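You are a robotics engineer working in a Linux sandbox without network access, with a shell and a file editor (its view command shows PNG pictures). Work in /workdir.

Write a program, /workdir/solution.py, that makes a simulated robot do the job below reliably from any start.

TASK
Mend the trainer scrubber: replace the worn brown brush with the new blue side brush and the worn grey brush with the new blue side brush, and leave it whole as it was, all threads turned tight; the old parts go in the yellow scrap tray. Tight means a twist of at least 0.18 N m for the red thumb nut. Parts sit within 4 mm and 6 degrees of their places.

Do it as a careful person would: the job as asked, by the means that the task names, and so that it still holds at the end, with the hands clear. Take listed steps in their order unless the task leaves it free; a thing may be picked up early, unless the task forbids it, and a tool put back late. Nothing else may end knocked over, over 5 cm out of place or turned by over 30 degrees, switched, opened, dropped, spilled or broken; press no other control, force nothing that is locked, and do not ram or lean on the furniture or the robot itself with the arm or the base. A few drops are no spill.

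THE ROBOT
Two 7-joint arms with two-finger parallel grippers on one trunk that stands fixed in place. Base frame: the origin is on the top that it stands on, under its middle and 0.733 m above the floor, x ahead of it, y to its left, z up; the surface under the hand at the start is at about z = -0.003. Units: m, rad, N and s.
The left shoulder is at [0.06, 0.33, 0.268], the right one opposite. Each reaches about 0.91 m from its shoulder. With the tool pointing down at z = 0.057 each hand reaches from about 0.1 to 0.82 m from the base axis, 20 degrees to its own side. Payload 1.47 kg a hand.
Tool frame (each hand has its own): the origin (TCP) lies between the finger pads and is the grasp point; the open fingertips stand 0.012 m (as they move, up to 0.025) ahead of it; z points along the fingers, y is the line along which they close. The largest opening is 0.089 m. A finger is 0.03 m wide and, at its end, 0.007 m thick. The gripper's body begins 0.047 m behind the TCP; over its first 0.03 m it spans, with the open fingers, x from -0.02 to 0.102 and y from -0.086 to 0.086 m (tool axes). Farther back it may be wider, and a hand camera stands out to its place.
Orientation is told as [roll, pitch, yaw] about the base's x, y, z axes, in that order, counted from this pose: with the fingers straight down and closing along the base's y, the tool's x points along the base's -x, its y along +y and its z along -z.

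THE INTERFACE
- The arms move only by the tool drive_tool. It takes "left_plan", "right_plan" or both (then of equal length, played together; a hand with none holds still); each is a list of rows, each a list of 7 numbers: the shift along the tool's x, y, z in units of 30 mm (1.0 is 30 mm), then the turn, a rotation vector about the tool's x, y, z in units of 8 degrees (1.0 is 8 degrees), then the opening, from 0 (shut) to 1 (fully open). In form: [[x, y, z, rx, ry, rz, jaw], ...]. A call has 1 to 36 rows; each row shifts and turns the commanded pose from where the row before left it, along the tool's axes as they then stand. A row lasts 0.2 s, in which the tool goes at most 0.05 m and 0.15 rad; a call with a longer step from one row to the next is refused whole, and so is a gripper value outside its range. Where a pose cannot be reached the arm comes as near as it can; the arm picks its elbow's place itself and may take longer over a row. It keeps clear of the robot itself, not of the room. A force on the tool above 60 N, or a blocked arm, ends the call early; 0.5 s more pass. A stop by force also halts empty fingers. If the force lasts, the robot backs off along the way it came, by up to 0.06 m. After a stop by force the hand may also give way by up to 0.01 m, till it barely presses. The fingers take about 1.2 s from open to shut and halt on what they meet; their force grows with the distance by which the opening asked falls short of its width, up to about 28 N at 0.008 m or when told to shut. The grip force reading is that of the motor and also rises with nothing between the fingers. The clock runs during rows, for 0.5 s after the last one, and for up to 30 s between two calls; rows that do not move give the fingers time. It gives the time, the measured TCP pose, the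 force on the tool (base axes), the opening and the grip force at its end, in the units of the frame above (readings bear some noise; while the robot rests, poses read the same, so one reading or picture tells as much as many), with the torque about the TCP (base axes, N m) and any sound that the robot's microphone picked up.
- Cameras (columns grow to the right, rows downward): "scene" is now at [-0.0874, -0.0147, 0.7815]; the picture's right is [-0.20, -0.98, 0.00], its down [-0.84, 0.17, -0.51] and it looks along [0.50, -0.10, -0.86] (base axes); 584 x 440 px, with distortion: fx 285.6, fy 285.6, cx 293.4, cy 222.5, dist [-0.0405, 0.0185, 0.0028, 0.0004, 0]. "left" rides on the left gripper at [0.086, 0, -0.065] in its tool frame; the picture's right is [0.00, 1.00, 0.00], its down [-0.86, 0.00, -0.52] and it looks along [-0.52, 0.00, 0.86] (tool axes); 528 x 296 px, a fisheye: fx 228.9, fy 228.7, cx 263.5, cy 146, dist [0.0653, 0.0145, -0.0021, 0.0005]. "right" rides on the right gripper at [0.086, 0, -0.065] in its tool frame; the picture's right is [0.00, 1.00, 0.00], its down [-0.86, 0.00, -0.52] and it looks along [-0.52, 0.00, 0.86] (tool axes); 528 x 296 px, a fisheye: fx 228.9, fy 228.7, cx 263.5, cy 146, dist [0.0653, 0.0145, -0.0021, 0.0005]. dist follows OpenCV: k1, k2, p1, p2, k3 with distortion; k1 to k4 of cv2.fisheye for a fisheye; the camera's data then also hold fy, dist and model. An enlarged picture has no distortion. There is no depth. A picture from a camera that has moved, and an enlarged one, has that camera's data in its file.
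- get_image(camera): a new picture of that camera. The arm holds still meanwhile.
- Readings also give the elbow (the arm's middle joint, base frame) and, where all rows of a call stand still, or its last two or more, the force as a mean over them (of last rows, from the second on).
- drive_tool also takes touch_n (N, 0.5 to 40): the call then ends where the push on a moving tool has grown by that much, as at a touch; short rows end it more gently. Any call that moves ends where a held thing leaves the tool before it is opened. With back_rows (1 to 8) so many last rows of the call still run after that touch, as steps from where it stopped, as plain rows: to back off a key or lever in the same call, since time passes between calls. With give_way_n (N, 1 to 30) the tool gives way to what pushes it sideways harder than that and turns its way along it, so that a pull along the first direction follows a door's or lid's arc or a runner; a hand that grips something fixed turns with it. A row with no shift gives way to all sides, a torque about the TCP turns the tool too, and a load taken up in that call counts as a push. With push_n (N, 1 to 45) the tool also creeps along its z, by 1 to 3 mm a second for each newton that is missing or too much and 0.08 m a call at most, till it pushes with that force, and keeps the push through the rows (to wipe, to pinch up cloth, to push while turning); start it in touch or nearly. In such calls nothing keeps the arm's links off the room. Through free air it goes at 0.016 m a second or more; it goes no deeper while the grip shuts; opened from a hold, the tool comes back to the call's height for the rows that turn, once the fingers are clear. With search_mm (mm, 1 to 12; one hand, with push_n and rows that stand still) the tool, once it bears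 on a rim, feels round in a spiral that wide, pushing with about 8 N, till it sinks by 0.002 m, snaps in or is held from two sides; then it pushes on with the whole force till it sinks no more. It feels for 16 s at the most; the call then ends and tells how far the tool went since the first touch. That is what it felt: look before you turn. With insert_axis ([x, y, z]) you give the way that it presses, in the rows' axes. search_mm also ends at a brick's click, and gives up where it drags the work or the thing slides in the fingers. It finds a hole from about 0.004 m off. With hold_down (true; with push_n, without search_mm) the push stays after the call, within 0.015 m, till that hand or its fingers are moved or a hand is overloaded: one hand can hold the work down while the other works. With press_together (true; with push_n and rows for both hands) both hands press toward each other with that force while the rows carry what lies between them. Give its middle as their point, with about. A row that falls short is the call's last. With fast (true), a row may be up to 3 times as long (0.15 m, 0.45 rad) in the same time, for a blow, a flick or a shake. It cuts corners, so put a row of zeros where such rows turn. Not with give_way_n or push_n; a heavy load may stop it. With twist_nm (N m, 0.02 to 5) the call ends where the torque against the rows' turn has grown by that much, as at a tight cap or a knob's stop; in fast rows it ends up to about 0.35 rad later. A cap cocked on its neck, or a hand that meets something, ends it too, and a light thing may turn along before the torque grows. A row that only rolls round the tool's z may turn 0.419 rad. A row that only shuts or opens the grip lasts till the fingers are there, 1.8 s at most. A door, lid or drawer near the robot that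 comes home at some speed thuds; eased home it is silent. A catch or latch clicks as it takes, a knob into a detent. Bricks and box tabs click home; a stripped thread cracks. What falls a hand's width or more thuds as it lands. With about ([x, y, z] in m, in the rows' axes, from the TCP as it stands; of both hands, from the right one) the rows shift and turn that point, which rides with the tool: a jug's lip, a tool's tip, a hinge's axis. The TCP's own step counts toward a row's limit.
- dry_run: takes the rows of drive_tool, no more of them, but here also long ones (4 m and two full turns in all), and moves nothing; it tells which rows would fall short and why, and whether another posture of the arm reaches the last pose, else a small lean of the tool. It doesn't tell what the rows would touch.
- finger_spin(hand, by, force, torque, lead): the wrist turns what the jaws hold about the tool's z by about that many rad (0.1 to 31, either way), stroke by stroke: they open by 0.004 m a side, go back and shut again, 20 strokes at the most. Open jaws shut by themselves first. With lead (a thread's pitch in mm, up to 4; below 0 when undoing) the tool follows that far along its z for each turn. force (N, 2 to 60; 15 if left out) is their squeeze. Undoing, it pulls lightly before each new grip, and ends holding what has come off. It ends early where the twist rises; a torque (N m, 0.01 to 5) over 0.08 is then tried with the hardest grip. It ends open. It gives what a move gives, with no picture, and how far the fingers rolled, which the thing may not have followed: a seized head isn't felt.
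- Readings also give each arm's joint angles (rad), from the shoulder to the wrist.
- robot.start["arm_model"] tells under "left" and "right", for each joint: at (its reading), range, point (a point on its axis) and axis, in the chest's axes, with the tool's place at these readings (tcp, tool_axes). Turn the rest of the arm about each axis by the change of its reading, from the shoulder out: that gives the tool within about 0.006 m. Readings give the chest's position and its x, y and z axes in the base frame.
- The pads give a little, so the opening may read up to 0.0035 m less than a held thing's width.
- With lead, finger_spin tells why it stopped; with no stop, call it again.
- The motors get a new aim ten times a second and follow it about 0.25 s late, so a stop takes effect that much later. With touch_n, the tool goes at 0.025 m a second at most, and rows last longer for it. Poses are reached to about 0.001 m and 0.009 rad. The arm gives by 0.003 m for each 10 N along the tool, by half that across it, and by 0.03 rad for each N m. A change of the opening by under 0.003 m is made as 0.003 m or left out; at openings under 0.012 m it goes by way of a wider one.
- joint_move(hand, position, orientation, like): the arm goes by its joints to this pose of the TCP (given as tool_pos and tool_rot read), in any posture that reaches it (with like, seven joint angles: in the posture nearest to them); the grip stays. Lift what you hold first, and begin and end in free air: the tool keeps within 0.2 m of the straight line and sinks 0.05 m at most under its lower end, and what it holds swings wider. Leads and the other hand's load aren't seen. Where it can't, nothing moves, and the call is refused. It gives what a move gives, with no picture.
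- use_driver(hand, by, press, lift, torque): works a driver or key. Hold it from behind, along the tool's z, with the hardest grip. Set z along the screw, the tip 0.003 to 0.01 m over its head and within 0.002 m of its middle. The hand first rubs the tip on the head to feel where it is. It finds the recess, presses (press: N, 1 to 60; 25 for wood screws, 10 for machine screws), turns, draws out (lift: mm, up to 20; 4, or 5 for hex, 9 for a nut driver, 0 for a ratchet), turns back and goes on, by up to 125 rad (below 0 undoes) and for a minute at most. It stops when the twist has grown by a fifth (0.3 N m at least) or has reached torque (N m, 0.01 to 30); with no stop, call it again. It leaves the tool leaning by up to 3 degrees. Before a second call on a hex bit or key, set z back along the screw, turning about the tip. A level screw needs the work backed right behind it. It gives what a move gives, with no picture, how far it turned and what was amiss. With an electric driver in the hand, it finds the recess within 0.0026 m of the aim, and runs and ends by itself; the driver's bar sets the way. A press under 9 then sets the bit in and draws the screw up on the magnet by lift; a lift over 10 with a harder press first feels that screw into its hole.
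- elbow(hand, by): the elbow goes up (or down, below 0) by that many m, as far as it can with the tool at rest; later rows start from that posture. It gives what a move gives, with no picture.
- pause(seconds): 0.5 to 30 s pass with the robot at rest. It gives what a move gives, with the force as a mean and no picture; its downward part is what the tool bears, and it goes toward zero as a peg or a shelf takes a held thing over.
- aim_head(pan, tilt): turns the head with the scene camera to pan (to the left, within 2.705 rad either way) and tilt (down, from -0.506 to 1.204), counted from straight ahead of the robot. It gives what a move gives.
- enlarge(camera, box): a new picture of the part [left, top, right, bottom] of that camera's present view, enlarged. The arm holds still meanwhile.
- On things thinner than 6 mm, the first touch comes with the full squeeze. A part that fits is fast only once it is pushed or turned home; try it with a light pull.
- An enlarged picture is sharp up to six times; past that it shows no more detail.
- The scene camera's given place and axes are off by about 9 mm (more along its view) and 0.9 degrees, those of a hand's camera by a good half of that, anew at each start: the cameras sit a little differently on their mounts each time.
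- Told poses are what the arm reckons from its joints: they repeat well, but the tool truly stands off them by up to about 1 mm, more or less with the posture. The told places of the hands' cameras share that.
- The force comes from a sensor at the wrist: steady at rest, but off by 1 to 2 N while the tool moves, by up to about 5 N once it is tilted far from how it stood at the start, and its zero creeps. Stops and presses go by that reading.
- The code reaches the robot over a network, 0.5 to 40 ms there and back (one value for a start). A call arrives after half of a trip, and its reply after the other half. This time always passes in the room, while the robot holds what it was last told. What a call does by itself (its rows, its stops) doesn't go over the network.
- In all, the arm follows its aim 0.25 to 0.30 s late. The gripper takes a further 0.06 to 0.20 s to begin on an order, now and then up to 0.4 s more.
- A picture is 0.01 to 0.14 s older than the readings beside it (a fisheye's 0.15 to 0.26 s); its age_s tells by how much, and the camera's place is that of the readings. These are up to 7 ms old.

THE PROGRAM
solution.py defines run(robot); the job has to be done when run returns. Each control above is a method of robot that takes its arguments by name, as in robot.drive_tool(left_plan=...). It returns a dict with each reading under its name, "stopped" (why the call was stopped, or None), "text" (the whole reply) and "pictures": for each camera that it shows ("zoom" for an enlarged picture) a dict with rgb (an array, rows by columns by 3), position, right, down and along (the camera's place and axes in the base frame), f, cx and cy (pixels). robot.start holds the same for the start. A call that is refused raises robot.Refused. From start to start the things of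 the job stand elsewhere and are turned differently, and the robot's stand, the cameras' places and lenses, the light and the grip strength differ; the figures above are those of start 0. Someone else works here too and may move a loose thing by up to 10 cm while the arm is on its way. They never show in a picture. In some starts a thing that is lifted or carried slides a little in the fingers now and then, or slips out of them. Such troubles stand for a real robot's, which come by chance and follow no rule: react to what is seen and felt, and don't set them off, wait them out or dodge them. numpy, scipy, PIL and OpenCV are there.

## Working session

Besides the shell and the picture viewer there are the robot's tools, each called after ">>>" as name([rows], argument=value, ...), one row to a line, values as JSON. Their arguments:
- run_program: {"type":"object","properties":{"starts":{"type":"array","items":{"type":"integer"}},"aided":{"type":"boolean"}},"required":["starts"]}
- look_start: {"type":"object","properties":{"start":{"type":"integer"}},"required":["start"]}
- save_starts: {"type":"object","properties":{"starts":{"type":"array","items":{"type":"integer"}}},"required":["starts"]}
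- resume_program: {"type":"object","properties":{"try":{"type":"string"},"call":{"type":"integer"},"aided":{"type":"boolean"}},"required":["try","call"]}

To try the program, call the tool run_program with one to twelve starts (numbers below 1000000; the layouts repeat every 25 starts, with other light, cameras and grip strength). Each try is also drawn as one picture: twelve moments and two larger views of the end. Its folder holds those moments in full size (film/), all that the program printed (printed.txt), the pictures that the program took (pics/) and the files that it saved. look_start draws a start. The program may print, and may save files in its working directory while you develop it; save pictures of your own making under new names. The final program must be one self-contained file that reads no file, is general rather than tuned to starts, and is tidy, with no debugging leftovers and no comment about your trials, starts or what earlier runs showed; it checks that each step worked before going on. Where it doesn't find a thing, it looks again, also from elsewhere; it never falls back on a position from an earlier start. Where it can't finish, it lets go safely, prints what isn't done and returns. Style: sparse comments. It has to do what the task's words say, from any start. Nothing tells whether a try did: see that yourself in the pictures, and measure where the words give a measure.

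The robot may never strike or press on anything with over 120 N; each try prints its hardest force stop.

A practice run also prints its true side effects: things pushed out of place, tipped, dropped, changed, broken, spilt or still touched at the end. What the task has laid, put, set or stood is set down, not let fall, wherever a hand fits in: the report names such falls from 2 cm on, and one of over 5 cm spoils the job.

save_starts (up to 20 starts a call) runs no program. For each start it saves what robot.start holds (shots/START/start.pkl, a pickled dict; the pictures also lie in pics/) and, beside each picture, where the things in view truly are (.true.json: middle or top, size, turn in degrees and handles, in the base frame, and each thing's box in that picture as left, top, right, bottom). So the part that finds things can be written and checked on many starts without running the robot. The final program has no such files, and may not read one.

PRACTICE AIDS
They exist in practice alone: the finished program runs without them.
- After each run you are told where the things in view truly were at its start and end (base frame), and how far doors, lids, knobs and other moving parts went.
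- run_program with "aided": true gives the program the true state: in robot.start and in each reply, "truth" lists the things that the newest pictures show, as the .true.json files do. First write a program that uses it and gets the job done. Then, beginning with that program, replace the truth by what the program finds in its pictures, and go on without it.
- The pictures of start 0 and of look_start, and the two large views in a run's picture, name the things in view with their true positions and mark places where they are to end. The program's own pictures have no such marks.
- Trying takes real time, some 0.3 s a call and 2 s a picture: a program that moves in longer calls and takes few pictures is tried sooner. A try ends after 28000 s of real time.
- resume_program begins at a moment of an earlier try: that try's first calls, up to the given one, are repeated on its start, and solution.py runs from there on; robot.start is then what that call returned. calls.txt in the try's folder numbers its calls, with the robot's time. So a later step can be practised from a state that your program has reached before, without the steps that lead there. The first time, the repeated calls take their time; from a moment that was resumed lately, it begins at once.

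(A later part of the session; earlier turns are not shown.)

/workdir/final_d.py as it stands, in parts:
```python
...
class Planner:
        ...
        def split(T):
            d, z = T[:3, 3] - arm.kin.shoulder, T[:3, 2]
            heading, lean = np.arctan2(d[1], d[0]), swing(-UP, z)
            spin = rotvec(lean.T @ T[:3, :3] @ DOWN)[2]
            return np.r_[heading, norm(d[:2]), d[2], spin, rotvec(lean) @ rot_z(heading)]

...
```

>>> run_program(starts=[221,222,223,224,225,226,227,228,229,230,231,232])

```text
start 221: the program ran to its end; ended at 998 s after 633 calls; force stops 0; side effects: none; picture: runs/045_start221/film.png
truly, at the start (base frame, m): trainer scrubber base middle [0.471, -0.032, 0.081], turned -6.0 degrees; silver tie bar middle [0.471, -0.032, 0.135], turned -6.0 degrees; blue side brush middle [0.243, -0.095, 0.057], turned 52.0 degrees; blue side brush middle [0.359, -0.183, 0.023], turned -3.0 degrees; red thumb nut middle [0.399, -0.025, 0.152], turned 22.0 degrees; red thumb nut middle [0.543, -0.039, 0.151], turned -6.0 degrees; worn brown brush middle [0.399, -0.025, 0.075], turned -6.0 degrees; worn grey brush middle [0.543, -0.039, 0.075], turned -6.0 degrees; scrap tray top [0.848, -0.053, -0.001], turned 1.0 degrees; scrubber work board middle [0.462, -0.021, 0.001], turned -6.0 degrees; scrubber leaflet middle [0.605, 0.238, 0.127], turned -6.0 degrees
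truly, at the end (base frame, m): trainer scrubber base middle [0.471, -0.032, 0.081], turned -6.0 degrees; silver tie bar middle [0.471, -0.032, 0.135], turned -6.0 degrees; blue side brush middle [0.4, -0.025, 0.075], turned 72.0 degrees; blue side brush middle [0.543, -0.039, 0.075], turned 136.0 degrees; red thumb nut middle [0.4, -0.025, 0.151], turned 109.0 degrees; red thumb nut middle [0.543, -0.039, 0.151], turned -105.0 degrees; worn brown brush middle [0.852, -0.108, 0.049], turned -107.0 degrees; worn grey brush middle [0.823, 0.0, 0.049], turned -43.0 degrees; scrap tray top [0.848, -0.053, -0.001], turned 1.0 degrees; scrubber leaflet middle [0.605, 0.238, 0.127], turned -6.0 degrees
The scrubber is mended.

start 222: the program ran to its end; ended at 921 s after 602 calls; force stops 0; side effects: none; picture: runs/045_start222/film.png
truly, at the start (base frame, m): trainer scrubber base middle [0.356, 0.121, 0.08], turned -95.0 degrees; silver tie bar middle [0.356, 0.121, 0.134], turned -95.0 degrees; blue side brush middle [0.336, 0.371, 0.056], turned 81.0 degrees; blue side brush middle [0.398, 0.276, 0.056], turned -78.0 degrees; red thumb nut middle [0.362, 0.193, 0.15], turned -95.0 degrees; red thumb nut middle [0.349, 0.05, 0.15], turned -95.0 degrees; worn brown brush middle [0.362, 0.193, 0.074], turned -95.0 degrees; worn grey brush middle [0.349, 0.05, 0.074], turned -95.0 degrees; scrap tray top [0.348, -0.266, -0.003], turned -89.0 degrees; scrubber leaflet middle [0.631, 0.052, 0.126], turned -90.0 degrees; scrubber work board middle [0.367, 0.13, -0.001], turned -95.0 degrees
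truly, at the end (base frame, m): trainer scrubber base middle [0.356, 0.121, 0.08], turned -95.0 degrees; silver tie bar middle [0.356, 0.12, 0.134], turned -95.0 degrees; blue side brush middle [0.362, 0.193, 0.074], turned 103.0 degrees; blue side brush middle [0.349, 0.049, 0.074], turned -170.0 degrees; red thumb nut middle [0.362, 0.193, 0.15], turned -175.0 degrees; red thumb nut middle [0.349, 0.05, 0.15], turned 176.0 degrees; worn brown brush middle [0.293, -0.265, 0.048], turned 166.0 degrees; worn grey brush middle [0.403, -0.265, 0.048], turned -134.0 degrees; scrap tray top [0.348, -0.266, -0.003], turned -89.0 degrees
The scrubber is mended.

start 223: the simulator could not run this start; take another

start 224: the program ran to its end; ended at 943 s after 609 calls; force stops 0; side effects: none; picture: runs/045_start224/film.png
truly, at the start (base frame, m): trainer scrubber base middle [0.476, -0.027, 0.084], turned -5.0 degrees; silver tie bar middle [0.476, -0.027, 0.138], turned -5.0 degrees; blue side brush middle [0.229, -0.05, 0.06], turned 23.0 degrees; blue side brush middle [0.288, -0.154, 0.048], turned 40.0 degrees; red thumb nut middle [0.405, -0.021, 0.154], turned 93.0 degrees; red thumb nut middle [0.548, -0.033, 0.154], turned -5.0 degrees; worn brown brush middle [0.405, -0.021, 0.078], turned -5.0 degrees; worn grey brush middle [0.548, -0.033, 0.078], turned -5.0 degrees; scrap tray top [0.858, -0.03, 0.002], turned 12.0 degrees; scrubber leaflet middle [0.542, 0.275, 0.13], turned -5.0 degrees; scrubber work board middle [0.467, -0.016, 0.004], turned -5.0 degrees
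truly, at the end (base frame, m): trainer scrubber base middle [0.477, -0.027, 0.084], turned -5.0 degrees; silver tie bar middle [0.476, -0.027, 0.138], turned -5.0 degrees; blue side brush middle [0.405, -0.021, 0.078], turned 52.0 degrees; blue side brush middle [0.548, -0.033, 0.078], turned 79.0 degrees; red thumb nut middle [0.405, -0.021, 0.154], turned 20.0 degrees; red thumb nut middle [0.548, -0.033, 0.154], turned -83.0 degrees; worn brown brush middle [0.825, 0.018, 0.052], turned -18.0 degrees; worn grey brush middle [0.849, -0.088, 0.052], turned 42.0 degrees; scrap tray top [0.858, -0.03, 0.002], turned 12.0 degrees; scrubber leaflet middle [0.542, 0.275, 0.13], turned -5.0 degrees
The scrubber is mended.

start 225: the program ran to its end; ended at 1014 s after 639 calls; force stops 0; side effects: none; picture: runs/045_start225/film.png
truly, at the start (base frame, m): trainer scrubber base middle [0.568, -0.037, 0.083], turned 175.0 degrees; silver tie bar middle [0.568, -0.037, 0.137], turned 175.0 degrees; blue side brush middle [0.799, -0.009, 0.059], turned -159.0 degrees; blue side brush middle [0.732, -0.089, 0.059], turned 157.0 degrees; red thumb nut middle [0.639, -0.044, 0.154], turned -49.0 degrees; red thumb nut middle [0.496, -0.03, 0.154], turned 137.0 degrees; worn brown brush middle [0.639, -0.044, 0.077], turned 175.0 degrees; worn grey brush middle [0.496, -0.03, 0.077], turned 175.0 degrees; scrap tray top [0.188, -0.005, 0.001], turned -157.0 degrees; scrubber leaflet middle [0.539, -0.317, 0.129], turned 170.0 degrees; yellow scrap tray middle [0.188, -0.005, 0.017], turned -157.0 degrees
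truly, at the end (base frame, m): trainer scrubber base middle [0.568, -0.037, 0.083], turned 174.0 degrees; silver tie bar middle [0.568, -0.037, 0.137], turned 174.0 degrees; blue side brush middle [0.64, -0.044, 0.077], turned -126.0 degrees; blue side brush middle [0.496, -0.03, 0.077], turned -160.0 degrees; red thumb nut middle [0.64, -0.044, 0.153], turned -124.0 degrees; red thumb nut middle [0.496, -0.03, 0.153], turned 167.0 degrees; worn brown brush middle [0.169, 0.046, 0.051], turned -143.0 degrees; worn grey brush middle [0.209, -0.056, 0.051], turned 143.0 degrees; scrap tray top [0.188, -0.005, 0.001], turned -157.0 degrees; scrubber leaflet middle [0.539, -0.317, 0.129], turned 170.0 degrees
The scrubber is mended.

start 226: the program ran to its end; ended at 964 s after 633 calls; force stops 0; side effects: none; picture: runs/045_start226/film.png
truly, at the start (base frame, m): trainer scrubber base middle [0.517, -0.011, 0.08], turned 180.0 degrees; silver tie bar middle [0.517, -0.011, 0.134], turned 180.0 degrees; blue side brush middle [0.775, 0.176, 0.021], turned -8.0 degrees; blue side brush middle [0.68, -0.046, 0.056], turned 118.0 degrees; red thumb nut middle [0.589, -0.011, 0.15], turned 5.0 degrees; red thumb nut middle [0.445, -0.011, 0.152], turned 131.0 degrees; worn brown brush middle [0.589, -0.011, 0.074], turned 180.0 degrees; worn grey brush middle [0.445, -0.011, 0.074], turned 180.0 degrees; scrap tray top [0.157, -0.019, -0.003], turned -177.0 degrees; scrubber leaflet middle [0.561, -0.281, 0.126], turned -178.0 degrees; scrubber work board middle [0.527, -0.021, -0.001], turned 180.0 degrees; yellow scrap tray middle [0.157, -0.019, 0.013], turned -177.0 degrees
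truly, at the end (base frame, m): trainer scrubber base middle [0.518, -0.01, 0.08], turned 180.0 degrees; silver tie bar middle [0.518, -0.01, 0.134], turned -180.0 degrees; blue side brush middle [0.59, -0.01, 0.074], turned 153.0 degrees; blue side brush middle [0.446, -0.01, 0.074], turned 146.0 degrees; red thumb nut middle [0.59, -0.01, 0.15], turned -113.0 degrees; red thumb nut middle [0.446, -0.01, 0.15], turned -91.0 degrees; worn brown brush middle [0.162, -0.076, 0.048], turned 138.0 degrees; worn grey brush middle [0.153, 0.036, 0.048], turned 169.0 degrees; scrap tray top [0.157, -0.02, -0.003], turned -177.0 degrees; scrubber leaflet middle [0.561, -0.281, 0.126], turned -178.0 degrees
The scrubber is mended.

start 227: the program ran to its end; ended at 931 s after 607 calls; force stops 0; side effects: none; picture: runs/045_start227/film.png
truly, at the start (base frame, m): trainer scrubber base middle [0.474, -0.005, 0.078], turned -3.0 degrees; silver tie bar middle [0.474, -0.005, 0.132], turned -3.0 degrees; blue side brush middle [0.225, -0.047, 0.054], turned 11.0 degrees; blue side brush middle [0.314, -0.13, 0.042], turned 83.0 degrees; red thumb nut middle [0.402, -0.001, 0.148], turned -3.0 degrees; red thumb nut middle [0.546, -0.009, 0.149], turned -74.0 degrees; worn brown brush middle [0.402, -0.001, 0.072], turned -3.0 degrees; worn grey brush middle [0.546, -0.009, 0.072], turned -3.0 degrees; scrap tray top [0.825, -0.042, -0.004], turned -5.0 degrees; scrubber leaflet middle [0.582, 0.273, 0.124], turned -3.0 degrees; scrubber work board middle [0.465, 0.005, -0.002], turned -3.0 degrees
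truly, at the end (base frame, m): trainer scrubber base middle [0.474, -0.005, 0.078], turned -3.0 degrees; silver tie bar middle [0.475, -0.005, 0.132], turned -3.0 degrees; blue side brush middle [0.402, -0.002, 0.072], turned -21.0 degrees; blue side brush middle [0.545, -0.009, 0.072], turned 119.0 degrees; red thumb nut middle [0.402, -0.001, 0.148], turned -91.0 degrees; red thumb nut middle [0.546, -0.009, 0.148], turned -49.0 degrees; worn brown brush middle [0.819, -0.097, 0.046], turned -80.0 degrees; worn grey brush middle [0.809, 0.013, 0.046], turned -20.0 degrees; scrap tray top [0.825, -0.042, -0.004], turned -5.0 degrees; scrubber leaflet middle [0.582, 0.273, 0.124], turned -3.0 degrees
The scrubber is mended.

start 228: the program ran to its end; ended at 1022 s after 672 calls; force stops 0; side effects: none; picture: runs/045_start228/film.png
truly, at the start (base frame, m): trainer scrubber base middle [0.509, -0.071, 0.078], turned 173.0 degrees; silver tie bar middle [0.509, -0.071, 0.132], turned 173.0 degrees; blue side brush middle [0.708, -0.05, 0.054], turned 173.0 degrees; blue side brush middle [0.722, 0.041, 0.042], turned -32.0 degrees; red thumb nut middle [0.58, -0.079, 0.148], turned 14.0 degrees; red thumb nut middle [0.438, -0.062, 0.148], turned 173.0 degrees; worn brown brush middle [0.58, -0.079, 0.072], turned 173.0 degrees; worn grey brush middle [0.438, -0.062, 0.072], turned 173.0 degrees; scrap tray top [0.148, -0.077, -0.005], turned 161.0 degrees; yellow scrap tray middle [0.148, -0.077, 0.011], turned 161.0 degrees; scrubber leaflet middle [0.491, -0.343, 0.124], turned 170.0 degrees; scrubber work board middle [0.518, -0.082, -0.003], turned 173.0 degrees
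truly, at the end (base frame, m): trainer scrubber base middle [0.509, -0.071, 0.078], turned 173.0 degrees; silver tie bar middle [0.509, -0.07, 0.132], turned 173.0 degrees; blue side brush middle [0.437, -0.061, 0.072], turned 180.0 degrees; blue side brush middle [0.58, -0.079, 0.072], turned 126.0 degrees; red thumb nut middle [0.58, -0.079, 0.148], turned -157.0 degrees; red thumb nut middle [0.437, -0.062, 0.148], turned 85.0 degrees; worn brown brush middle [0.166, -0.026, 0.046], turned 131.0 degrees; worn grey brush middle [0.132, -0.13, 0.046], turned -108.0 degrees; scrap tray top [0.148, -0.077, -0.005], turned 161.0 degrees; scrubber leaflet middle [0.491, -0.343, 0.124], turned 170.0 degrees
The scrubber is mended.

start 229: the program ran to its end; ended at 971 s after 634 calls; force stops 0; side effects: none; picture: runs/045_start229/film.png
truly, at the start (base frame, m): trainer scrubber base middle [0.499, 0.07, 0.085], turned 7.0 degrees; silver tie bar middle [0.499, 0.07, 0.139], turned 7.0 degrees; blue side brush middle [0.287, -0.056, 0.061], turned 89.0 degrees; blue side brush middle [0.363, -0.128, 0.025], turned 178.0 degrees; red thumb nut middle [0.428, 0.062, 0.156], turned -8.0 degrees; red thumb nut middle [0.571, 0.078, 0.155], turned -166.0 degrees; worn brown brush middle [0.428, 0.062, 0.079], turned 7.0 degrees; worn grey brush middle [0.571, 0.078, 0.079], turned 7.0 degrees; scrap tray top [0.877, 0.156, 0.002], turned 4.0 degrees; scrubber leaflet middle [0.392, 0.33, 0.131], turned 12.0 degrees
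truly, at the end (base frame, m): trainer scrubber base middle [0.499, 0.069, 0.085], turned 5.0 degrees; silver tie bar middle [0.498, 0.069, 0.139], turned 4.0 degrees; blue side brush middle [0.427, 0.063, 0.079], turned 115.0 degrees; blue side brush middle [0.571, 0.075, 0.079], turned 95.0 degrees; red thumb nut middle [0.427, 0.062, 0.155], turned 56.0 degrees; red thumb nut middle [0.57, 0.075, 0.155], turned -170.0 degrees; worn brown brush middle [0.85, 0.208, 0.053], turned -54.0 degrees; worn grey brush middle [0.86, 0.099, 0.053], turned 4.0 degrees; scrap tray top [0.878, 0.156, 0.002], turned 4.0 degrees; scrubber leaflet middle [0.392, 0.33, 0.131], turned 12.0 degrees
The scrubber is mended.

start 230: the simulator could not run this start; take another

start 231: the program ran to its end; ended at 985 s after 624 calls; force stops 0; side effects: none; picture: runs/045_start231/film.png
truly, at the start (base frame, m): trainer scrubber base middle [0.515, -0.064, 0.081], turned 174.0 degrees; silver tie bar middle [0.515, -0.064, 0.135], turned 174.0 degrees; blue side brush middle [0.73, 0.015, 0.057], turned 48.0 degrees; blue side brush middle [0.703, -0.138, 0.057], turned 174.0 degrees; red thumb nut middle [0.587, -0.071, 0.152], turned 48.0 degrees; red thumb nut middle [0.443, -0.056, 0.152], turned -151.0 degrees; worn brown brush middle [0.587, -0.071, 0.075], turned 174.0 degrees; worn grey brush middle [0.443, -0.056, 0.075], turned 174.0 degrees; scrap tray top [0.161, -0.055, -0.002], turned 179.0 degrees; scrubber leaflet middle [0.471, -0.333, 0.127], turned 176.0 degrees
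truly, at the end (base frame, m): trainer scrubber base middle [0.514, -0.064, 0.081], turned 174.0 degrees; silver tie bar middle [0.515, -0.064, 0.135], turned 174.0 degrees; blue side brush middle [0.586, -0.072, 0.075], turned 177.0 degrees; blue side brush middle [0.443, -0.057, 0.075], turned -161.0 degrees; red thumb nut middle [0.586, -0.071, 0.151], turned 85.0 degrees; red thumb nut middle [0.443, -0.057, 0.151], turned -107.0 degrees; worn brown brush middle [0.163, 0.001, 0.049], turned -121.0 degrees; worn grey brush middle [0.158, -0.11, 0.049], turned 163.0 degrees; scrap tray top [0.161, -0.055, -0.002], turned 179.0 degrees; scrubber leaflet middle [0.471, -0.333, 0.127], turned 176.0 degrees
The scrubber is mended.

start 232: the program ran to its end; ended at 991 s after 632 calls; force stops 0; side effects: none; picture: runs/045_start232/film.png
truly, at the start (base frame, m): trainer scrubber base middle [0.407, 0.036, 0.077], turned 3.0 degrees; silver tie bar middle [0.407, 0.036, 0.131], turned 3.0 degrees; blue side brush middle [0.173, -0.076, 0.053], turned 63.0 degrees; blue side brush middle [0.199, 0.095, 0.053], turned 38.0 degrees; red thumb nut middle [0.335, 0.033, 0.147], turned 3.0 degrees; red thumb nut middle [0.479, 0.039, 0.147], turned 3.0 degrees; worn brown brush middle [0.335, 0.033, 0.071], turned 3.0 degrees; worn grey brush middle [0.479, 0.039, 0.071], turned 3.0 degrees; scrap tray top [0.788, 0.048, -0.006], turned 26.0 degrees; scrubber leaflet middle [0.407, 0.313, 0.123], turned 1.0 degrees; scrubber work board middle [0.397, 0.045, -0.004], turned 3.0 degrees
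truly, at the end (base frame, m): trainer scrubber base middle [0.407, 0.038, 0.077], turned 3.0 degrees; silver tie bar middle [0.407, 0.037, 0.131], turned 3.0 degrees; blue side brush middle [0.479, 0.041, 0.071], turned 115.0 degrees; blue side brush middle [0.335, 0.034, 0.071], turned 13.0 degrees; red thumb nut middle [0.335, 0.034, 0.147], turned -72.0 degrees; red thumb nut middle [0.479, 0.042, 0.147], turned -69.0 degrees; worn brown brush middle [0.764, 0.096, 0.045], turned -49.0 degrees; worn grey brush middle [0.814, -0.002, 0.045], turned -33.0 degrees; scrap tray top [0.788, 0.048, -0.006], turned 26.0 degrees; scrubber leaflet middle [0.407, 0.313, 0.123], turned 1.0 degrees
The scrubber is mended.
```

View /workdir/runs/045_start229/film.png

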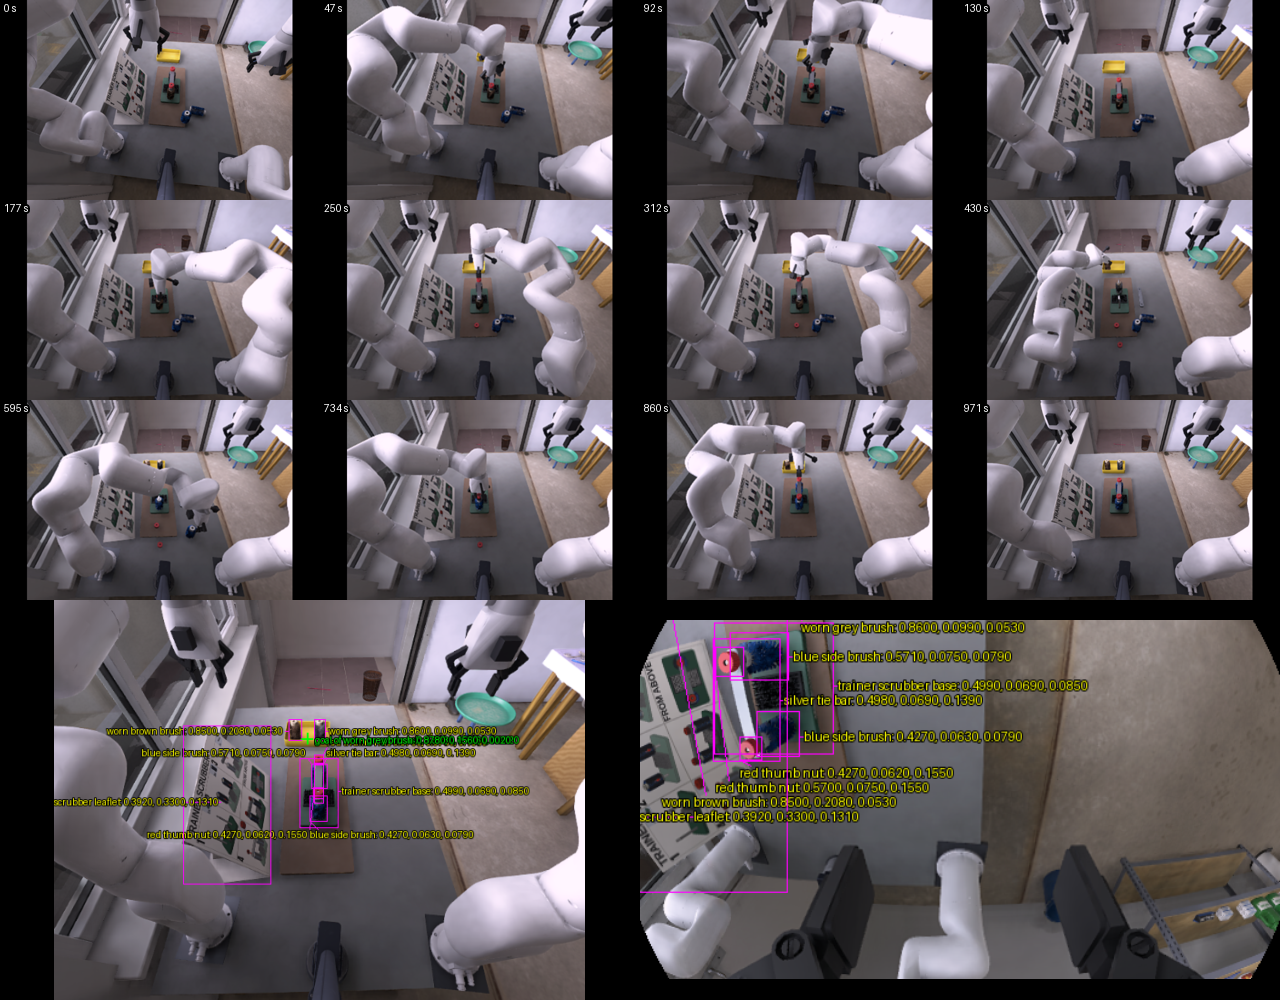

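>>> run_program(starts=[233,234,236,237,238,240,241,242,243,244,245,246])

```text
start 233: the program ran to its end; ended at 1009 s after 646 calls; force stops 0; side effects: none; picture: runs/046_start233/film.png
truly, at the start (base frame, m): trainer scrubber base middle [0.303, -0.191, 0.082], turned -40.0 degrees; silver tie bar middle [0.303, -0.191, 0.136], turned -40.0 degrees; blue side brush middle [0.075, -0.09, 0.058], turned -124.0 degrees; blue side brush middle [0.158, -0.127, 0.058], turned 165.0 degrees; red thumb nut middle [0.247, -0.145, 0.153], turned -68.0 degrees; red thumb nut middle [0.358, -0.237, 0.152], turned -40.0 degrees; worn brown brush middle [0.247, -0.145, 0.076], turned -40.0 degrees; worn grey brush middle [0.358, -0.237, 0.076], turned -40.0 degrees; scrap tray top [0.627, -0.419, -0.001], turned -61.0 degrees; scrubber leaflet middle [0.545, -0.01, 0.128], turned -37.0 degrees; scrubber work board middle [0.301, -0.177, 0.001], turned -40.0 degrees; yellow scrap tray middle [0.627, -0.419, 0.015], turned -61.0 degrees
truly, at the end (base frame, m): trainer scrubber base middle [0.303, -0.191, 0.082], turned -40.0 degrees; silver tie bar middle [0.303, -0.19, 0.136], turned -40.0 degrees; blue side brush middle [0.358, -0.236, 0.076], turned -93.0 degrees; blue side brush middle [0.248, -0.145, 0.076], turned 93.0 degrees; red thumb nut middle [0.248, -0.145, 0.152], turned 93.0 degrees; red thumb nut middle [0.358, -0.237, 0.152], turned -130.0 degrees; worn brown brush middle [0.675, -0.393, 0.05], turned -76.0 degrees; worn grey brush middle [0.581, -0.445, 0.05], turned -76.0 degrees; scrap tray top [0.627, -0.419, -0.001], turned -61.0 degrees; scrubber leaflet middle [0.545, -0.01, 0.128], turned -37.0 degrees
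The scrubber is mended.

start 234: the program ran to its end; ended at 933 s after 614 calls; force stops 0; side effects: none; picture: runs/046_start234/film.png
truly, at the start (base frame, m): trainer scrubber base middle [0.495, -0.01, 0.078], turned 179.0 degrees; silver tie bar middle [0.495, -0.01, 0.132], turned 179.0 degrees; blue side brush middle [0.743, 0.083, 0.054], turned 69.0 degrees; blue side brush middle [0.676, -0.029, 0.054], turned 156.0 degrees; red thumb nut middle [0.567, -0.012, 0.148], turned 179.0 degrees; red thumb nut middle [0.423, -0.009, 0.15], turned -49.0 degrees; worn brown brush middle [0.567, -0.012, 0.072], turned 179.0 degrees; worn grey brush middle [0.423, -0.009, 0.072], turned 179.0 degrees; scrap tray top [0.154, -0.027, -0.004], turned 178.0 degrees; scrubber leaflet middle [0.554, -0.316, 0.125], turned 176.0 degrees; scrubber work board middle [0.505, -0.02, -0.002], turned 179.0 degrees; yellow scrap tray middle [0.154, -0.027, 0.012], turned 178.0 degrees
truly, at the end (base frame, m): trainer scrubber base middle [0.496, -0.01, 0.078], turned 179.0 degrees; silver tie bar middle [0.496, -0.01, 0.132], turned 179.0 degrees; blue side brush middle [0.424, -0.008, 0.072], turned 32.0 degrees; blue side brush middle [0.568, -0.011, 0.072], turned 165.0 degrees; red thumb nut middle [0.567, -0.011, 0.148], turned 94.0 degrees; red thumb nut middle [0.424, -0.009, 0.148], turned 104.0 degrees; worn brown brush middle [0.154, -0.083, 0.046], turned 134.0 degrees; worn grey brush middle [0.155, 0.028, 0.046], turned 164.0 degrees; scrap tray top [0.154, -0.027, -0.004], turned 178.0 degrees; scrubber leaflet middle [0.554, -0.316, 0.125], turned 176.0 degrees
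The scrubber is mended.

start 236: the program ran to its end; ended at 909 s after 586 calls; force stops 0; side effects: none; picture: runs/046_start236/film.png
truly, at the start (base frame, m): trainer scrubber base middle [0.498, -0.042, 0.08], turned -6.0 degrees; silver tie bar middle [0.498, -0.042, 0.134], turned -6.0 degrees; blue side brush middle [0.29, -0.121, 0.056], turned -18.0 degrees; blue side brush middle [0.31, 0.034, 0.056], turned -6.0 degrees; red thumb nut middle [0.426, -0.034, 0.151], turned 35.0 degrees; red thumb nut middle [0.569, -0.05, 0.151], turned 25.0 degrees; worn brown brush middle [0.426, -0.034, 0.074], turned -6.0 degrees; worn grey brush middle [0.569, -0.05, 0.074], turned -6.0 degrees; scrap tray top [0.883, -0.068, -0.003], turned 12.0 degrees; scrubber leaflet middle [0.626, 0.22, 0.126], turned -12.0 degrees; scrubber work board middle [0.489, -0.031, -0.001], turned -6.0 degrees
truly, at the end (base frame, m): trainer scrubber base middle [0.498, -0.041, 0.08], turned -6.0 degrees; silver tie bar middle [0.499, -0.042, 0.134], turned -6.0 degrees; blue side brush middle [0.426, -0.033, 0.074], turned -17.0 degrees; blue side brush middle [0.569, -0.049, 0.074], turned -60.0 degrees; red thumb nut middle [0.427, -0.033, 0.15], turned 49.0 degrees; red thumb nut middle [0.57, -0.049, 0.15], turned 63.0 degrees; worn brown brush middle [0.872, -0.126, 0.048], turned -63.0 degrees; worn grey brush middle [0.849, -0.019, 0.048], turned -93.0 degrees; scrap tray top [0.884, -0.067, -0.003], turned 12.0 degrees; scrubber leaflet middle [0.626, 0.22, 0.126], turned -12.0 degrees
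The scrubber is mended.

start 237: the program ran to its end; ended at 973 s after 617 calls; force stops 0; side effects: none; picture: runs/046_start237/film.png
truly, at the start (base frame, m): trainer scrubber base middle [0.282, 0.156, 0.077], turned -89.0 degrees; silver tie bar middle [0.282, 0.156, 0.131], turned -89.0 degrees; blue side brush middle [0.234, 0.35, 0.053], turned -89.0 degrees; blue side brush middle [0.369, 0.37, 0.053], turned -14.0 degrees; red thumb nut middle [0.281, 0.228, 0.147], turned -89.0 degrees; red thumb nut middle [0.283, 0.084, 0.147], turned -89.0 degrees; worn brown brush middle [0.281, 0.228, 0.071], turned -89.0 degrees; worn grey brush middle [0.283, 0.084, 0.071], turned -89.0 degrees; scrap tray top [0.328, -0.239, -0.005], turned -104.0 degrees; scrubber leaflet middle [0.562, 0.065, 0.123], turned -86.0 degrees; scrubber work board middle [0.291, 0.166, -0.003], turned -89.0 degrees
truly, at the end (base frame, m): trainer scrubber base middle [0.282, 0.156, 0.077], turned -89.0 degrees; silver tie bar middle [0.281, 0.155, 0.131], turned -89.0 degrees; blue side brush middle [0.28, 0.228, 0.071], turned -75.0 degrees; blue side brush middle [0.282, 0.084, 0.071], turned -78.0 degrees; red thumb nut middle [0.28, 0.228, 0.147], turned -178.0 degrees; red thumb nut middle [0.283, 0.084, 0.147], turned -169.0 degrees; worn brown brush middle [0.381, -0.252, 0.045], turned -119.0 degrees; worn grey brush middle [0.274, -0.225, 0.045], turned -119.0 degrees
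The scrubber is mended.

start 238: the program ran to its end; ended at 918 s after 591 calls; force stops 0; side effects: none; picture: runs/046_start238/film.png
truly, at the start (base frame, m): trainer scrubber base middle [0.498, 0.069, 0.085], turned 7.0 degrees; silver tie bar middle [0.498, 0.069, 0.139], turned 7.0 degrees; blue side brush middle [0.291, -0.039, 0.061], turned -87.0 degrees; blue side brush middle [0.342, 0.048, 0.061], turned -102.0 degrees; red thumb nut middle [0.427, 0.061, 0.155], turned 7.0 degrees; red thumb nut middle [0.57, 0.078, 0.155], turned 7.0 degrees; worn brown brush middle [0.427, 0.061, 0.079], turned 7.0 degrees; worn grey brush middle [0.57, 0.078, 0.079], turned 7.0 degrees; scrap tray top [0.877, 0.112, 0.003], turned 18.0 degrees; scrubber leaflet middle [0.446, 0.37, 0.131], turned 7.0 degrees; scrubber work board middle [0.487, 0.078, 0.005], turned 7.0 degrees
truly, at the end (base frame, m): trainer scrubber base middle [0.498, 0.069, 0.085], turned 7.0 degrees; silver tie bar middle [0.497, 0.068, 0.139], turned 7.0 degrees; blue side brush middle [0.427, 0.061, 0.079], turned -40.0 degrees; blue side brush middle [0.57, 0.077, 0.079], turned 26.0 degrees; red thumb nut middle [0.426, 0.061, 0.155], turned -62.0 degrees; red thumb nut middle [0.569, 0.077, 0.155], turned -80.0 degrees; worn brown brush middle [0.861, 0.164, 0.053], turned 4.0 degrees; worn grey brush middle [0.873, 0.051, 0.053], turned 138.0 degrees; scrap tray top [0.877, 0.112, 0.003], turned 18.0 degrees; scrubber leaflet middle [0.446, 0.37, 0.131], turned 7.0 degrees
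The scrubber is mended.

start 240: the program ran to its end; ended at 999 s after 632 calls; force stops 0; side effects: none; picture: runs/046_start240/film.png
truly, at the start (base frame, m): trainer scrubber base middle [0.466, 0.042, 0.081], turned 5.0 degrees; silver tie bar middle [0.466, 0.042, 0.135], turned 5.0 degrees; blue side brush middle [0.229, -0.068, 0.057], turned 112.0 degrees; blue side brush middle [0.268, 0.035, 0.057], turned -75.0 degrees; red thumb nut middle [0.394, 0.037, 0.151], turned 5.0 degrees; red thumb nut middle [0.538, 0.048, 0.153], turned -118.0 degrees; worn brown brush middle [0.394, 0.037, 0.075], turned 5.0 degrees; worn grey brush middle [0.538, 0.048, 0.075], turned 5.0 degrees; scrap tray top [0.826, 0.112, -0.002], turned 19.0 degrees; scrubber leaflet middle [0.503, 0.487, 0.119], turned -2.0 degrees; scrubber work board middle [0.455, 0.051, 0.0], turned 5.0 degrees
truly, at the end (base frame, m): trainer scrubber base middle [0.466, 0.043, 0.081], turned 5.0 degrees; silver tie bar middle [0.466, 0.043, 0.135], turned 4.0 degrees; blue side brush middle [0.395, 0.037, 0.075], turned 142.0 degrees; blue side brush middle [0.538, 0.048, 0.075], turned -91.0 degrees; red thumb nut middle [0.394, 0.037, 0.151], turned -94.0 degrees; red thumb nut middle [0.538, 0.048, 0.151], turned 96.0 degrees; worn brown brush middle [0.787, 0.156, 0.049], turned -25.0 degrees; worn grey brush middle [0.845, 0.058, 0.049], turned -22.0 degrees; scrap tray top [0.826, 0.112, -0.002], turned 19.0 degrees; scrubber leaflet middle [0.503, 0.487, 0.119], turned -2.0 degrees
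The scrubber is mended.

start 241: the program ran to its end; ended at 943 s after 598 calls; force stops 0; side effects: none; picture: runs/046_start241/film.png
truly, at the start (base frame, m): trainer scrubber base middle [0.487, 0.014, 0.086], turned 1.0 degrees; silver tie bar middle [0.487, 0.014, 0.14], turned 1.0 degrees; blue side brush middle [0.278, -0.128, 0.05], turned -127.0 degrees; blue side brush middle [0.319, 0.034, 0.062], turned -173.0 degrees; red thumb nut middle [0.415, 0.013, 0.159], turned -49.0 degrees; red thumb nut middle [0.559, 0.016, 0.157], turned 153.0 degrees; worn brown brush middle [0.415, 0.013, 0.08], turned 1.0 degrees; worn grey brush middle [0.559, 0.016, 0.08], turned 1.0 degrees; scrap tray top [0.877, 0.03, 0.004], turned -20.0 degrees; scrubber leaflet middle [0.534, 0.305, 0.133], turned 0.0 degrees; scrubber work board middle [0.477, 0.024, 0.006], turned 1.0 degrees
truly, at the end (base frame, m): trainer scrubber base middle [0.487, 0.014, 0.086], turned 1.0 degrees; silver tie bar middle [0.488, 0.014, 0.14], turned 1.0 degrees; blue side brush middle [0.415, 0.012, 0.08], turned -102.0 degrees; blue side brush middle [0.559, 0.015, 0.08], turned 82.0 degrees; red thumb nut middle [0.415, 0.012, 0.156], turned 102.0 degrees; red thumb nut middle [0.559, 0.016, 0.156], turned 64.0 degrees; worn brown brush middle [0.839, -0.013, 0.054], turned 10.0 degrees; worn grey brush middle [0.886, 0.095, 0.054], turned 71.0 degrees; scrap tray top [0.877, 0.03, 0.004], turned -20.0 degrees; scrubber leaflet middle [0.531, 0.305, 0.133], turned -1.0 degrees
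The scrubber is mended.

start 242: the program ran to its end; ended at 957 s after 620 calls; force stops 0; side effects: none; picture: runs/046_start242/film.png
truly, at the start (base frame, m): trainer scrubber base middle [0.312, -0.155, 0.078], turned -40.0 degrees; silver tie bar middle [0.312, -0.155, 0.132], turned -40.0 degrees; blue side brush middle [0.101, -0.037, 0.054], turned -165.0 degrees; blue side brush middle [0.177, 0.013, 0.054], turned -116.0 degrees; red thumb nut middle [0.257, -0.108, 0.149], turned 43.0 degrees; red thumb nut middle [0.367, -0.201, 0.149], turned -117.0 degrees; worn brown brush middle [0.257, -0.108, 0.072], turned -40.0 degrees; worn grey brush middle [0.367, -0.201, 0.072], turned -40.0 degrees; scrap tray top [0.625, -0.372, -0.005], turned -13.0 degrees; scrubber leaflet middle [0.523, 0.038, 0.124], turned -39.0 degrees; scrubber work board middle [0.31, -0.141, -0.003], turned -40.0 degrees; yellow scrap tray middle [0.625, -0.372, 0.011], turned -13.0 degrees
truly, at the end (base frame, m): trainer scrubber base middle [0.312, -0.154, 0.078], turned -40.0 degrees; silver tie bar middle [0.312, -0.155, 0.132], turned -40.0 degrees; blue side brush middle [0.367, -0.201, 0.072], turned -149.0 degrees; blue side brush middle [0.257, -0.108, 0.072], turned -175.0 degrees; red thumb nut middle [0.257, -0.108, 0.148], turned -174.0 degrees; red thumb nut middle [0.366, -0.201, 0.148], turned 64.0 degrees; worn brown brush middle [0.614, -0.425, 0.046], turned -102.0 degrees; worn grey brush middle [0.636, -0.32, 0.046], turned -43.0 degrees; scrap tray top [0.625, -0.372, -0.005], turned -13.0 degrees; scrubber leaflet middle [0.523, 0.038, 0.124], turned -39.0 degrees
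The scrubber is mended.

start 243: the program ran to its end; ended at 939 s after 604 calls; force stops 0; side effects: none; picture: runs/046_start243/film.png
truly, at the start (base frame, m): trainer scrubber base middle [0.465, 0.018, 0.077], turned 0.0 degrees; silver tie bar middle [0.465, 0.018, 0.131], turned 0.0 degrees; blue side brush middle [0.249, -0.122, 0.041], turned 116.0 degrees; blue side brush middle [0.468, -0.076, 0.053], turned -72.0 degrees; red thumb nut middle [0.393, 0.019, 0.147], turned 0.0 degrees; red thumb nut middle [0.537, 0.018, 0.149], turned -72.0 degrees; worn brown brush middle [0.393, 0.019, 0.071], turned 0.0 degrees; worn grey brush middle [0.537, 0.018, 0.071], turned 0.0 degrees; scrap tray top [0.835, 0.001, -0.005], turned -13.0 degrees; scrubber work board middle [0.455, 0.028, -0.003], turned 0.0 degrees; scrubber leaflet middle [0.55, 0.295, 0.123], turned -5.0 degrees
truly, at the end (base frame, m): trainer scrubber base middle [0.465, 0.019, 0.077], turned 0.0 degrees; silver tie bar middle [0.465, 0.018, 0.131], turned 0.0 degrees; blue side brush middle [0.392, 0.019, 0.071], turned 125.0 degrees; blue side brush middle [0.537, 0.018, 0.071], turned -49.0 degrees; red thumb nut middle [0.393, 0.019, 0.147], turned -83.0 degrees; red thumb nut middle [0.537, 0.018, 0.147], turned 78.0 degrees; worn brown brush middle [0.822, -0.052, 0.045], turned -74.0 degrees; worn grey brush middle [0.824, 0.059, 0.045], turned 48.0 degrees; scrap tray top [0.835, 0.001, -0.005], turned -13.0 degrees; scrubber leaflet middle [0.55, 0.295, 0.123], turned -5.0 degrees
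The scrubber is mended.

start 244: the program ran to its end; ended at 937 s after 603 calls; force stops 0; side effects: none; picture: runs/046_start244/film.png
truly, at the start (base frame, m): trainer scrubber base middle [0.35, 0.147, 0.086], turned -92.0 degrees; silver tie bar middle [0.35, 0.147, 0.14], turned -92.0 degrees; blue side brush middle [0.288, 0.376, 0.062], turned -173.0 degrees; blue side brush middle [0.419, 0.356, 0.062], turned -20.0 degrees; red thumb nut middle [0.352, 0.219, 0.156], turned -92.0 degrees; red thumb nut middle [0.348, 0.075, 0.157], turned -102.0 degrees; worn brown brush middle [0.352, 0.219, 0.08], turned -92.0 degrees; worn grey brush middle [0.348, 0.075, 0.08], turned -92.0 degrees; scrap tray top [0.355, -0.239, 0.004], turned -88.0 degrees; scrubber work board middle [0.36, 0.157, 0.006], turned -92.0 degrees; scrubber leaflet middle [0.625, 0.187, 0.132], turned -89.0 degrees
truly, at the end (base frame, m): trainer scrubber base middle [0.349, 0.147, 0.086], turned -92.0 degrees; silver tie bar middle [0.349, 0.147, 0.14], turned -92.0 degrees; blue side brush middle [0.352, 0.219, 0.08], turned 170.0 degrees; blue side brush middle [0.348, 0.075, 0.08], turned -79.0 degrees; red thumb nut middle [0.352, 0.219, 0.156], turned -171.0 degrees; red thumb nut middle [0.347, 0.075, 0.156], turned -67.0 degrees; worn brown brush middle [0.299, -0.239, 0.054], turned -148.0 degrees; worn grey brush middle [0.409, -0.238, 0.054], turned -103.0 degrees; scrap tray top [0.355, -0.239, 0.004], turned -88.0 degrees; scrubber leaflet middle [0.625, 0.187, 0.132], turned -89.0 degrees
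The scrubber is mended.

start 245: the program ran to its end; ended at 914 s after 595 calls; force stops 0; side effects: none; picture: runs/046_start245/film.png
truly, at the start (base frame, m): trainer scrubber base middle [0.403, 0.035, 0.078], turned 3.0 degrees; silver tie bar middle [0.403, 0.035, 0.132], turned 3.0 degrees; blue side brush middle [0.193, -0.04, 0.054], turned 89.0 degrees; blue side brush middle [0.187, 0.101, 0.054], turned 107.0 degrees; red thumb nut middle [0.331, 0.031, 0.149], turned -108.0 degrees; red thumb nut middle [0.475, 0.039, 0.148], turned 3.0 degrees; worn brown brush middle [0.331, 0.031, 0.072], turned 3.0 degrees; worn grey brush middle [0.475, 0.039, 0.072], turned 3.0 degrees; scrap tray top [0.789, 0.044, -0.004], turned -18.0 degrees; scrubber work board middle [0.392, 0.045, -0.002], turned 3.0 degrees
truly, at the end (base frame, m): trainer scrubber base middle [0.403, 0.033, 0.078], turned 2.0 degrees; silver tie bar middle [0.403, 0.033, 0.132], turned 2.0 degrees; blue side brush middle [0.475, 0.035, 0.072], turned 137.0 degrees; blue side brush middle [0.33, 0.031, 0.072], turned 84.0 degrees; red thumb nut middle [0.331, 0.031, 0.148], turned -90.0 degrees; red thumb nut middle [0.475, 0.036, 0.148], turned -73.0 degrees; worn brown brush middle [0.77, -0.008, 0.046], turned -64.0 degrees; worn grey brush middle [0.806, 0.095, 0.046], turned 102.0 degrees; scrap tray top [0.789, 0.044, -0.004], turned -18.0 degrees
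The scrubber is mended.

start 246: the program ran to its end; ended at 949 s after 605 calls; force stops 0; side effects: none; picture: runs/046_start246/film.png
truly, at the start (base frame, m): trainer scrubber base middle [0.471, -0.031, 0.081], turned -6.0 degrees; silver tie bar middle [0.471, -0.031, 0.135], turned -6.0 degrees; blue side brush middle [0.243, -0.095, 0.057], turned 52.0 degrees; blue side brush middle [0.353, -0.19, 0.022], turned -2.0 degrees; red thumb nut middle [0.399, -0.024, 0.152], turned 22.0 degrees; red thumb nut middle [0.543, -0.039, 0.151], turned -6.0 degrees; worn brown brush middle [0.399, -0.024, 0.075], turned -6.0 degrees; worn grey brush middle [0.543, -0.039, 0.075], turned -6.0 degrees; scrap tray top [0.848, -0.053, -0.001], turned 1.0 degrees; scrubber leaflet middle [0.605, 0.238, 0.127], turned -6.0 degrees; scrubber work board middle [0.462, -0.021, 0.001], turned -6.0 degrees
truly, at the end (base frame, m): trainer scrubber base middle [0.472, -0.031, 0.081], turned -5.0 degrees; silver tie bar middle [0.472, -0.032, 0.135], turned -5.0 degrees; blue side brush middle [0.4, -0.024, 0.075], turned 81.0 degrees; blue side brush middle [0.544, -0.037, 0.075], turned 49.0 degrees; red thumb nut middle [0.4, -0.025, 0.151], turned 105.0 degrees; red thumb nut middle [0.544, -0.038, 0.151], turned -107.0 degrees; worn brown brush middle [0.826, -0.111, 0.049], turned -75.0 degrees; worn grey brush middle [0.825, -0.001, 0.049], turned -53.0 degrees; scrap tray top [0.848, -0.053, -0.001], turned 1.0 degrees; scrubber leaflet middle [0.605, 0.238, 0.127], turned -6.0 degrees
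The scrubber is mended.
```

>>> run_program(starts=[235,239,135,164])

```text
start 235: the program ran to its end; ended at 913 s after 598 calls; force stops 0; side effects: none; picture: runs/047_start235/film.png
truly, at the start (base frame, m): trainer scrubber base middle [0.414, 0.026, 0.083], turned 6.0 degrees; silver tie bar middle [0.414, 0.026, 0.137], turned 6.0 degrees; blue side brush middle [0.208, -0.094, 0.059], turned -8.0 degrees; blue side brush middle [0.265, 0.016, 0.059], turned -109.0 degrees; red thumb nut middle [0.342, 0.019, 0.154], turned 67.0 degrees; red thumb nut middle [0.485, 0.034, 0.154], turned -163.0 degrees; worn brown brush middle [0.342, 0.019, 0.077], turned 6.0 degrees; worn grey brush middle [0.485, 0.034, 0.077], turned 6.0 degrees; scrap tray top [0.798, 0.104, 0.0], turned 3.0 degrees; scrubber work board middle [0.403, 0.035, 0.002], turned 6.0 degrees; scrubber leaflet middle [0.599, 0.393, 0.121], turned 42.0 degrees
truly, at the end (base frame, m): trainer scrubber base middle [0.413, 0.024, 0.083], turned 4.0 degrees; silver tie bar middle [0.413, 0.024, 0.137], turned 5.0 degrees; blue side brush middle [0.341, 0.019, 0.077], turned 44.0 degrees; blue side brush middle [0.484, 0.029, 0.077], turned 17.0 degrees; red thumb nut middle [0.341, 0.018, 0.153], turned 88.0 degrees; red thumb nut middle [0.484, 0.03, 0.153], turned -134.0 degrees; worn brown brush middle [0.775, 0.157, 0.051], turned -162.0 degrees; worn grey brush middle [0.779, 0.048, 0.051], turned 18.0 degrees; scrap tray top [0.799, 0.104, 0.0], turned 3.0 degrees; scrubber leaflet middle [0.599, 0.393, 0.121], turned 42.0 degrees
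The scrubber is mended.

start 239: the program ran to its end; ended at 139 s after 111 calls; force stops 0; side effects: none; picture: runs/047_start239/film.png
truly, at the start (base frame, m): trainer scrubber base middle [0.549, -0.033, 0.078], turned 176.0 degrees; silver tie bar middle [0.549, -0.033, 0.132], turned 176.0 degrees; blue side brush middle [0.695, 0.046, 0.054], turned -180.0 degrees; red thumb nut middle [0.477, -0.029, 0.149], turned -56.0 degrees; worn grey brush middle [0.478, -0.028, 0.072], turned 7.0 degrees; scrap tray top [0.188, -0.006, -0.004], turned 169.0 degrees; scrubber leaflet middle [0.611, -0.109, 0.135], turned -137.0 degrees; scrubber work board middle [0.559, -0.045, -0.002], turned 177.0 degrees
truly, at the end (base frame, m): trainer scrubber base middle [0.549, -0.033, 0.078], turned 176.0 degrees; silver tie bar middle [0.549, -0.033, 0.132], turned 176.0 degrees; blue side brush middle [0.695, 0.046, 0.054], turned -180.0 degrees; red thumb nut middle [0.477, -0.029, 0.149], turned -56.0 degrees; worn grey brush middle [0.478, -0.028, 0.072], turned 7.0 degrees; scrap tray top [0.188, -0.006, -0.004], turned 169.0 degrees; scrubber leaflet middle [0.611, -0.109, 0.135], turned -137.0 degrees
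Stopped: the scrubber was not found. Not done: undo the first thumb nut; undo the second thumb nut; take off the tie bar; put the worn brown brush in the tray; fit the first blue brush; put the worn grey brush in the tray; fit the second blue brush; put the tie bar back; screw the first thumb nut on tight; screw the second thumb nut on tight.

start 135: the program ran to its end; ended at 646 s after 322 calls; force stops 0; side effects: none; picture: runs/047_start135/film.png
truly, at the start (base frame, m): trainer scrubber base middle [0.414, 0.026, 0.083], turned 6.0 degrees; silver tie bar middle [0.414, 0.026, 0.137], turned 6.0 degrees; blue side brush middle [0.208, -0.094, 0.059], turned -8.0 degrees; blue side brush middle [0.265, 0.016, 0.059], turned -109.0 degrees; red thumb nut middle [0.342, 0.019, 0.154], turned 67.0 degrees; red thumb nut middle [0.485, 0.034, 0.154], turned -163.0 degrees; worn brown brush middle [0.342, 0.019, 0.077], turned 6.0 degrees; worn grey brush middle [0.485, 0.034, 0.077], turned 6.0 degrees; scrubber work board middle [0.403, 0.035, 0.002], turned 6.0 degrees
truly, at the end (base frame, m): trainer scrubber base middle [0.414, 0.027, 0.083], turned 6.0 degrees; silver tie bar middle [0.43, -0.134, 0.004], turned 6.0 degrees; blue side brush middle [0.208, -0.094, 0.059], turned -8.0 degrees; blue side brush middle [0.265, 0.016, 0.059], turned -109.0 degrees; red thumb nut middle [0.418, 0.186, 0.005], turned 109.0 degrees; red thumb nut middle [0.3, -0.228, 0.005], turned -147.0 degrees; worn brown brush middle [0.342, 0.019, 0.077], turned 6.0 degrees; worn grey brush middle [0.485, 0.034, 0.077], turned 6.0 degrees; scrubber leaflet middle [0.697, 0.193, 0.096], turned 116.0 degrees
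Stopped: no hand gets at the worn brown brush. Not done: put the worn brown brush in the tray; fit the first blue brush; put the worn grey brush in the tray; fit the second blue brush; put the tie bar back; screw the first thumb nut on tight; screw the second thumb nut on tight.

start 164: the program ran to its end; ended at 1157 s after 742 calls; force stops 0; side effects: none; picture: runs/047_start164/film.png
truly, at the start (base frame, m): trainer scrubber base middle [0.549, -0.033, 0.078], turned 176.0 degrees; silver tie bar middle [0.549, -0.033, 0.132], turned 176.0 degrees; blue side brush middle [0.769, 0.035, 0.054], turned 91.0 degrees; blue side brush middle [0.694, 0.046, 0.054], turned -180.0 degrees; red thumb nut middle [0.621, -0.038, 0.148], turned 176.0 degrees; red thumb nut middle [0.477, -0.028, 0.149], turned -57.0 degrees; worn brown brush middle [0.621, -0.037, 0.072], turned 177.0 degrees; worn grey brush middle [0.477, -0.028, 0.072], turned 179.0 degrees; scrap tray top [0.188, -0.006, -0.004], turned 169.0 degrees; scrubber work board middle [0.559, -0.045, -0.002], turned 177.0 degrees; yellow scrap tray middle [0.188, -0.006, 0.012], turned 169.0 degrees
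truly, at the end (base frame, m): trainer scrubber base middle [0.549, -0.032, 0.078], turned 176.0 degrees; silver tie bar middle [0.549, -0.032, 0.132], turned 176.0 degrees; blue side brush middle [0.477, -0.028, 0.072], turned 172.0 degrees; blue side brush middle [0.62, -0.037, 0.072], turned 172.0 degrees; red thumb nut middle [0.621, -0.037, 0.148], turned 94.0 degrees; red thumb nut middle [0.477, -0.027, 0.148], turned -135.0 degrees; worn brown brush middle [0.2, 0.047, 0.046], turned -144.0 degrees; worn grey brush middle [0.175, -0.059, 0.046], turned 141.0 degrees; scrap tray top [0.188, -0.006, -0.004], turned 169.0 degrees
The scrubber is mended.
```

```bash
cd /workdir; ls runs/047_start239/pics | head -60 | tr '\n' ' '; ls runs/047_start135/film; python - <<'EOF'
from PIL import Image
import glob
im=Image.new('RGB',(528*3,296*4))
k=0
for s in (239,135):
    fs=sorted(f for f in glob.glob(f'runs/047_start{s}/pics/*.png') if 'left' in f or 'right' in f)
    print(len(fs),[f.split('/')[-1] for f in fs[:16]])
    for i in (2,3,4,5,12,13):
        im.paste(Image.open(fs[i]).resize((528,296)),(k%3*528,k//3*296)); k+=1
im.save('pics/m.png')
EOF
```

```text
000_left.json 000_left.png 000_right.json 000_right.png 000_scene.json 000_scene.png 004_left.json 004_left.png 005_right.json 005_right.png 009_left.json 009_left.png 010_right.json 010_right.png 013_left.json 013_left.png 014_right.json 014_right.png 019_left.json 019_left.png 020_right.json 020_right.png 024_left.json 024_left.png 025_right.json 025_right.png 028_left.json 028_left.png 029_right.json 029_right.png 036_scene.json 036_scene.png 039_scene.json 039_scene.png 042_scene.json 042_scene.png 047_left.json 047_left.png 048_right.json 048_right.png 052_left.json 052_left.png 053_right.json 053_right.png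 056_left.json 056_left.png 057_right.json 057_right.png 062_left.json 062_left.png 063_right.json 063_right.png 066_left.json 066_left.png 067_right.json 067_right.png 071_left.json 071_left.png 072_right.json 072_right.png 00_0s.png
01_29s.png
02_60s.png
03_100s.png
04_127s.png
05_138s.png
06_177s.png
07_226s.png
08_283s.png
09_394s.png
10_537s.png
11_646s.png
38 ['000_left.png', '000_right.png', '004_left.png', '005_right.png', '009_left.png', '010_right.png', '013_left.png', '014_right.png', '019_left.png', '020_right.png', '024_left.png', '025_right.png', '028_left.png', '029_right.png', '047_left.png', '048_right.png']
25 ['000_left.png', '000_right.png', '004_left.png', '005_right.png', '009_left.png', '010_right.png', '013_left.png', '014_right.png', '019_left.png', '020_right.png', '023_left.png', '024_right.png', '028_left.png', '029_right.png', '036_left.png', '064_right.png']
```

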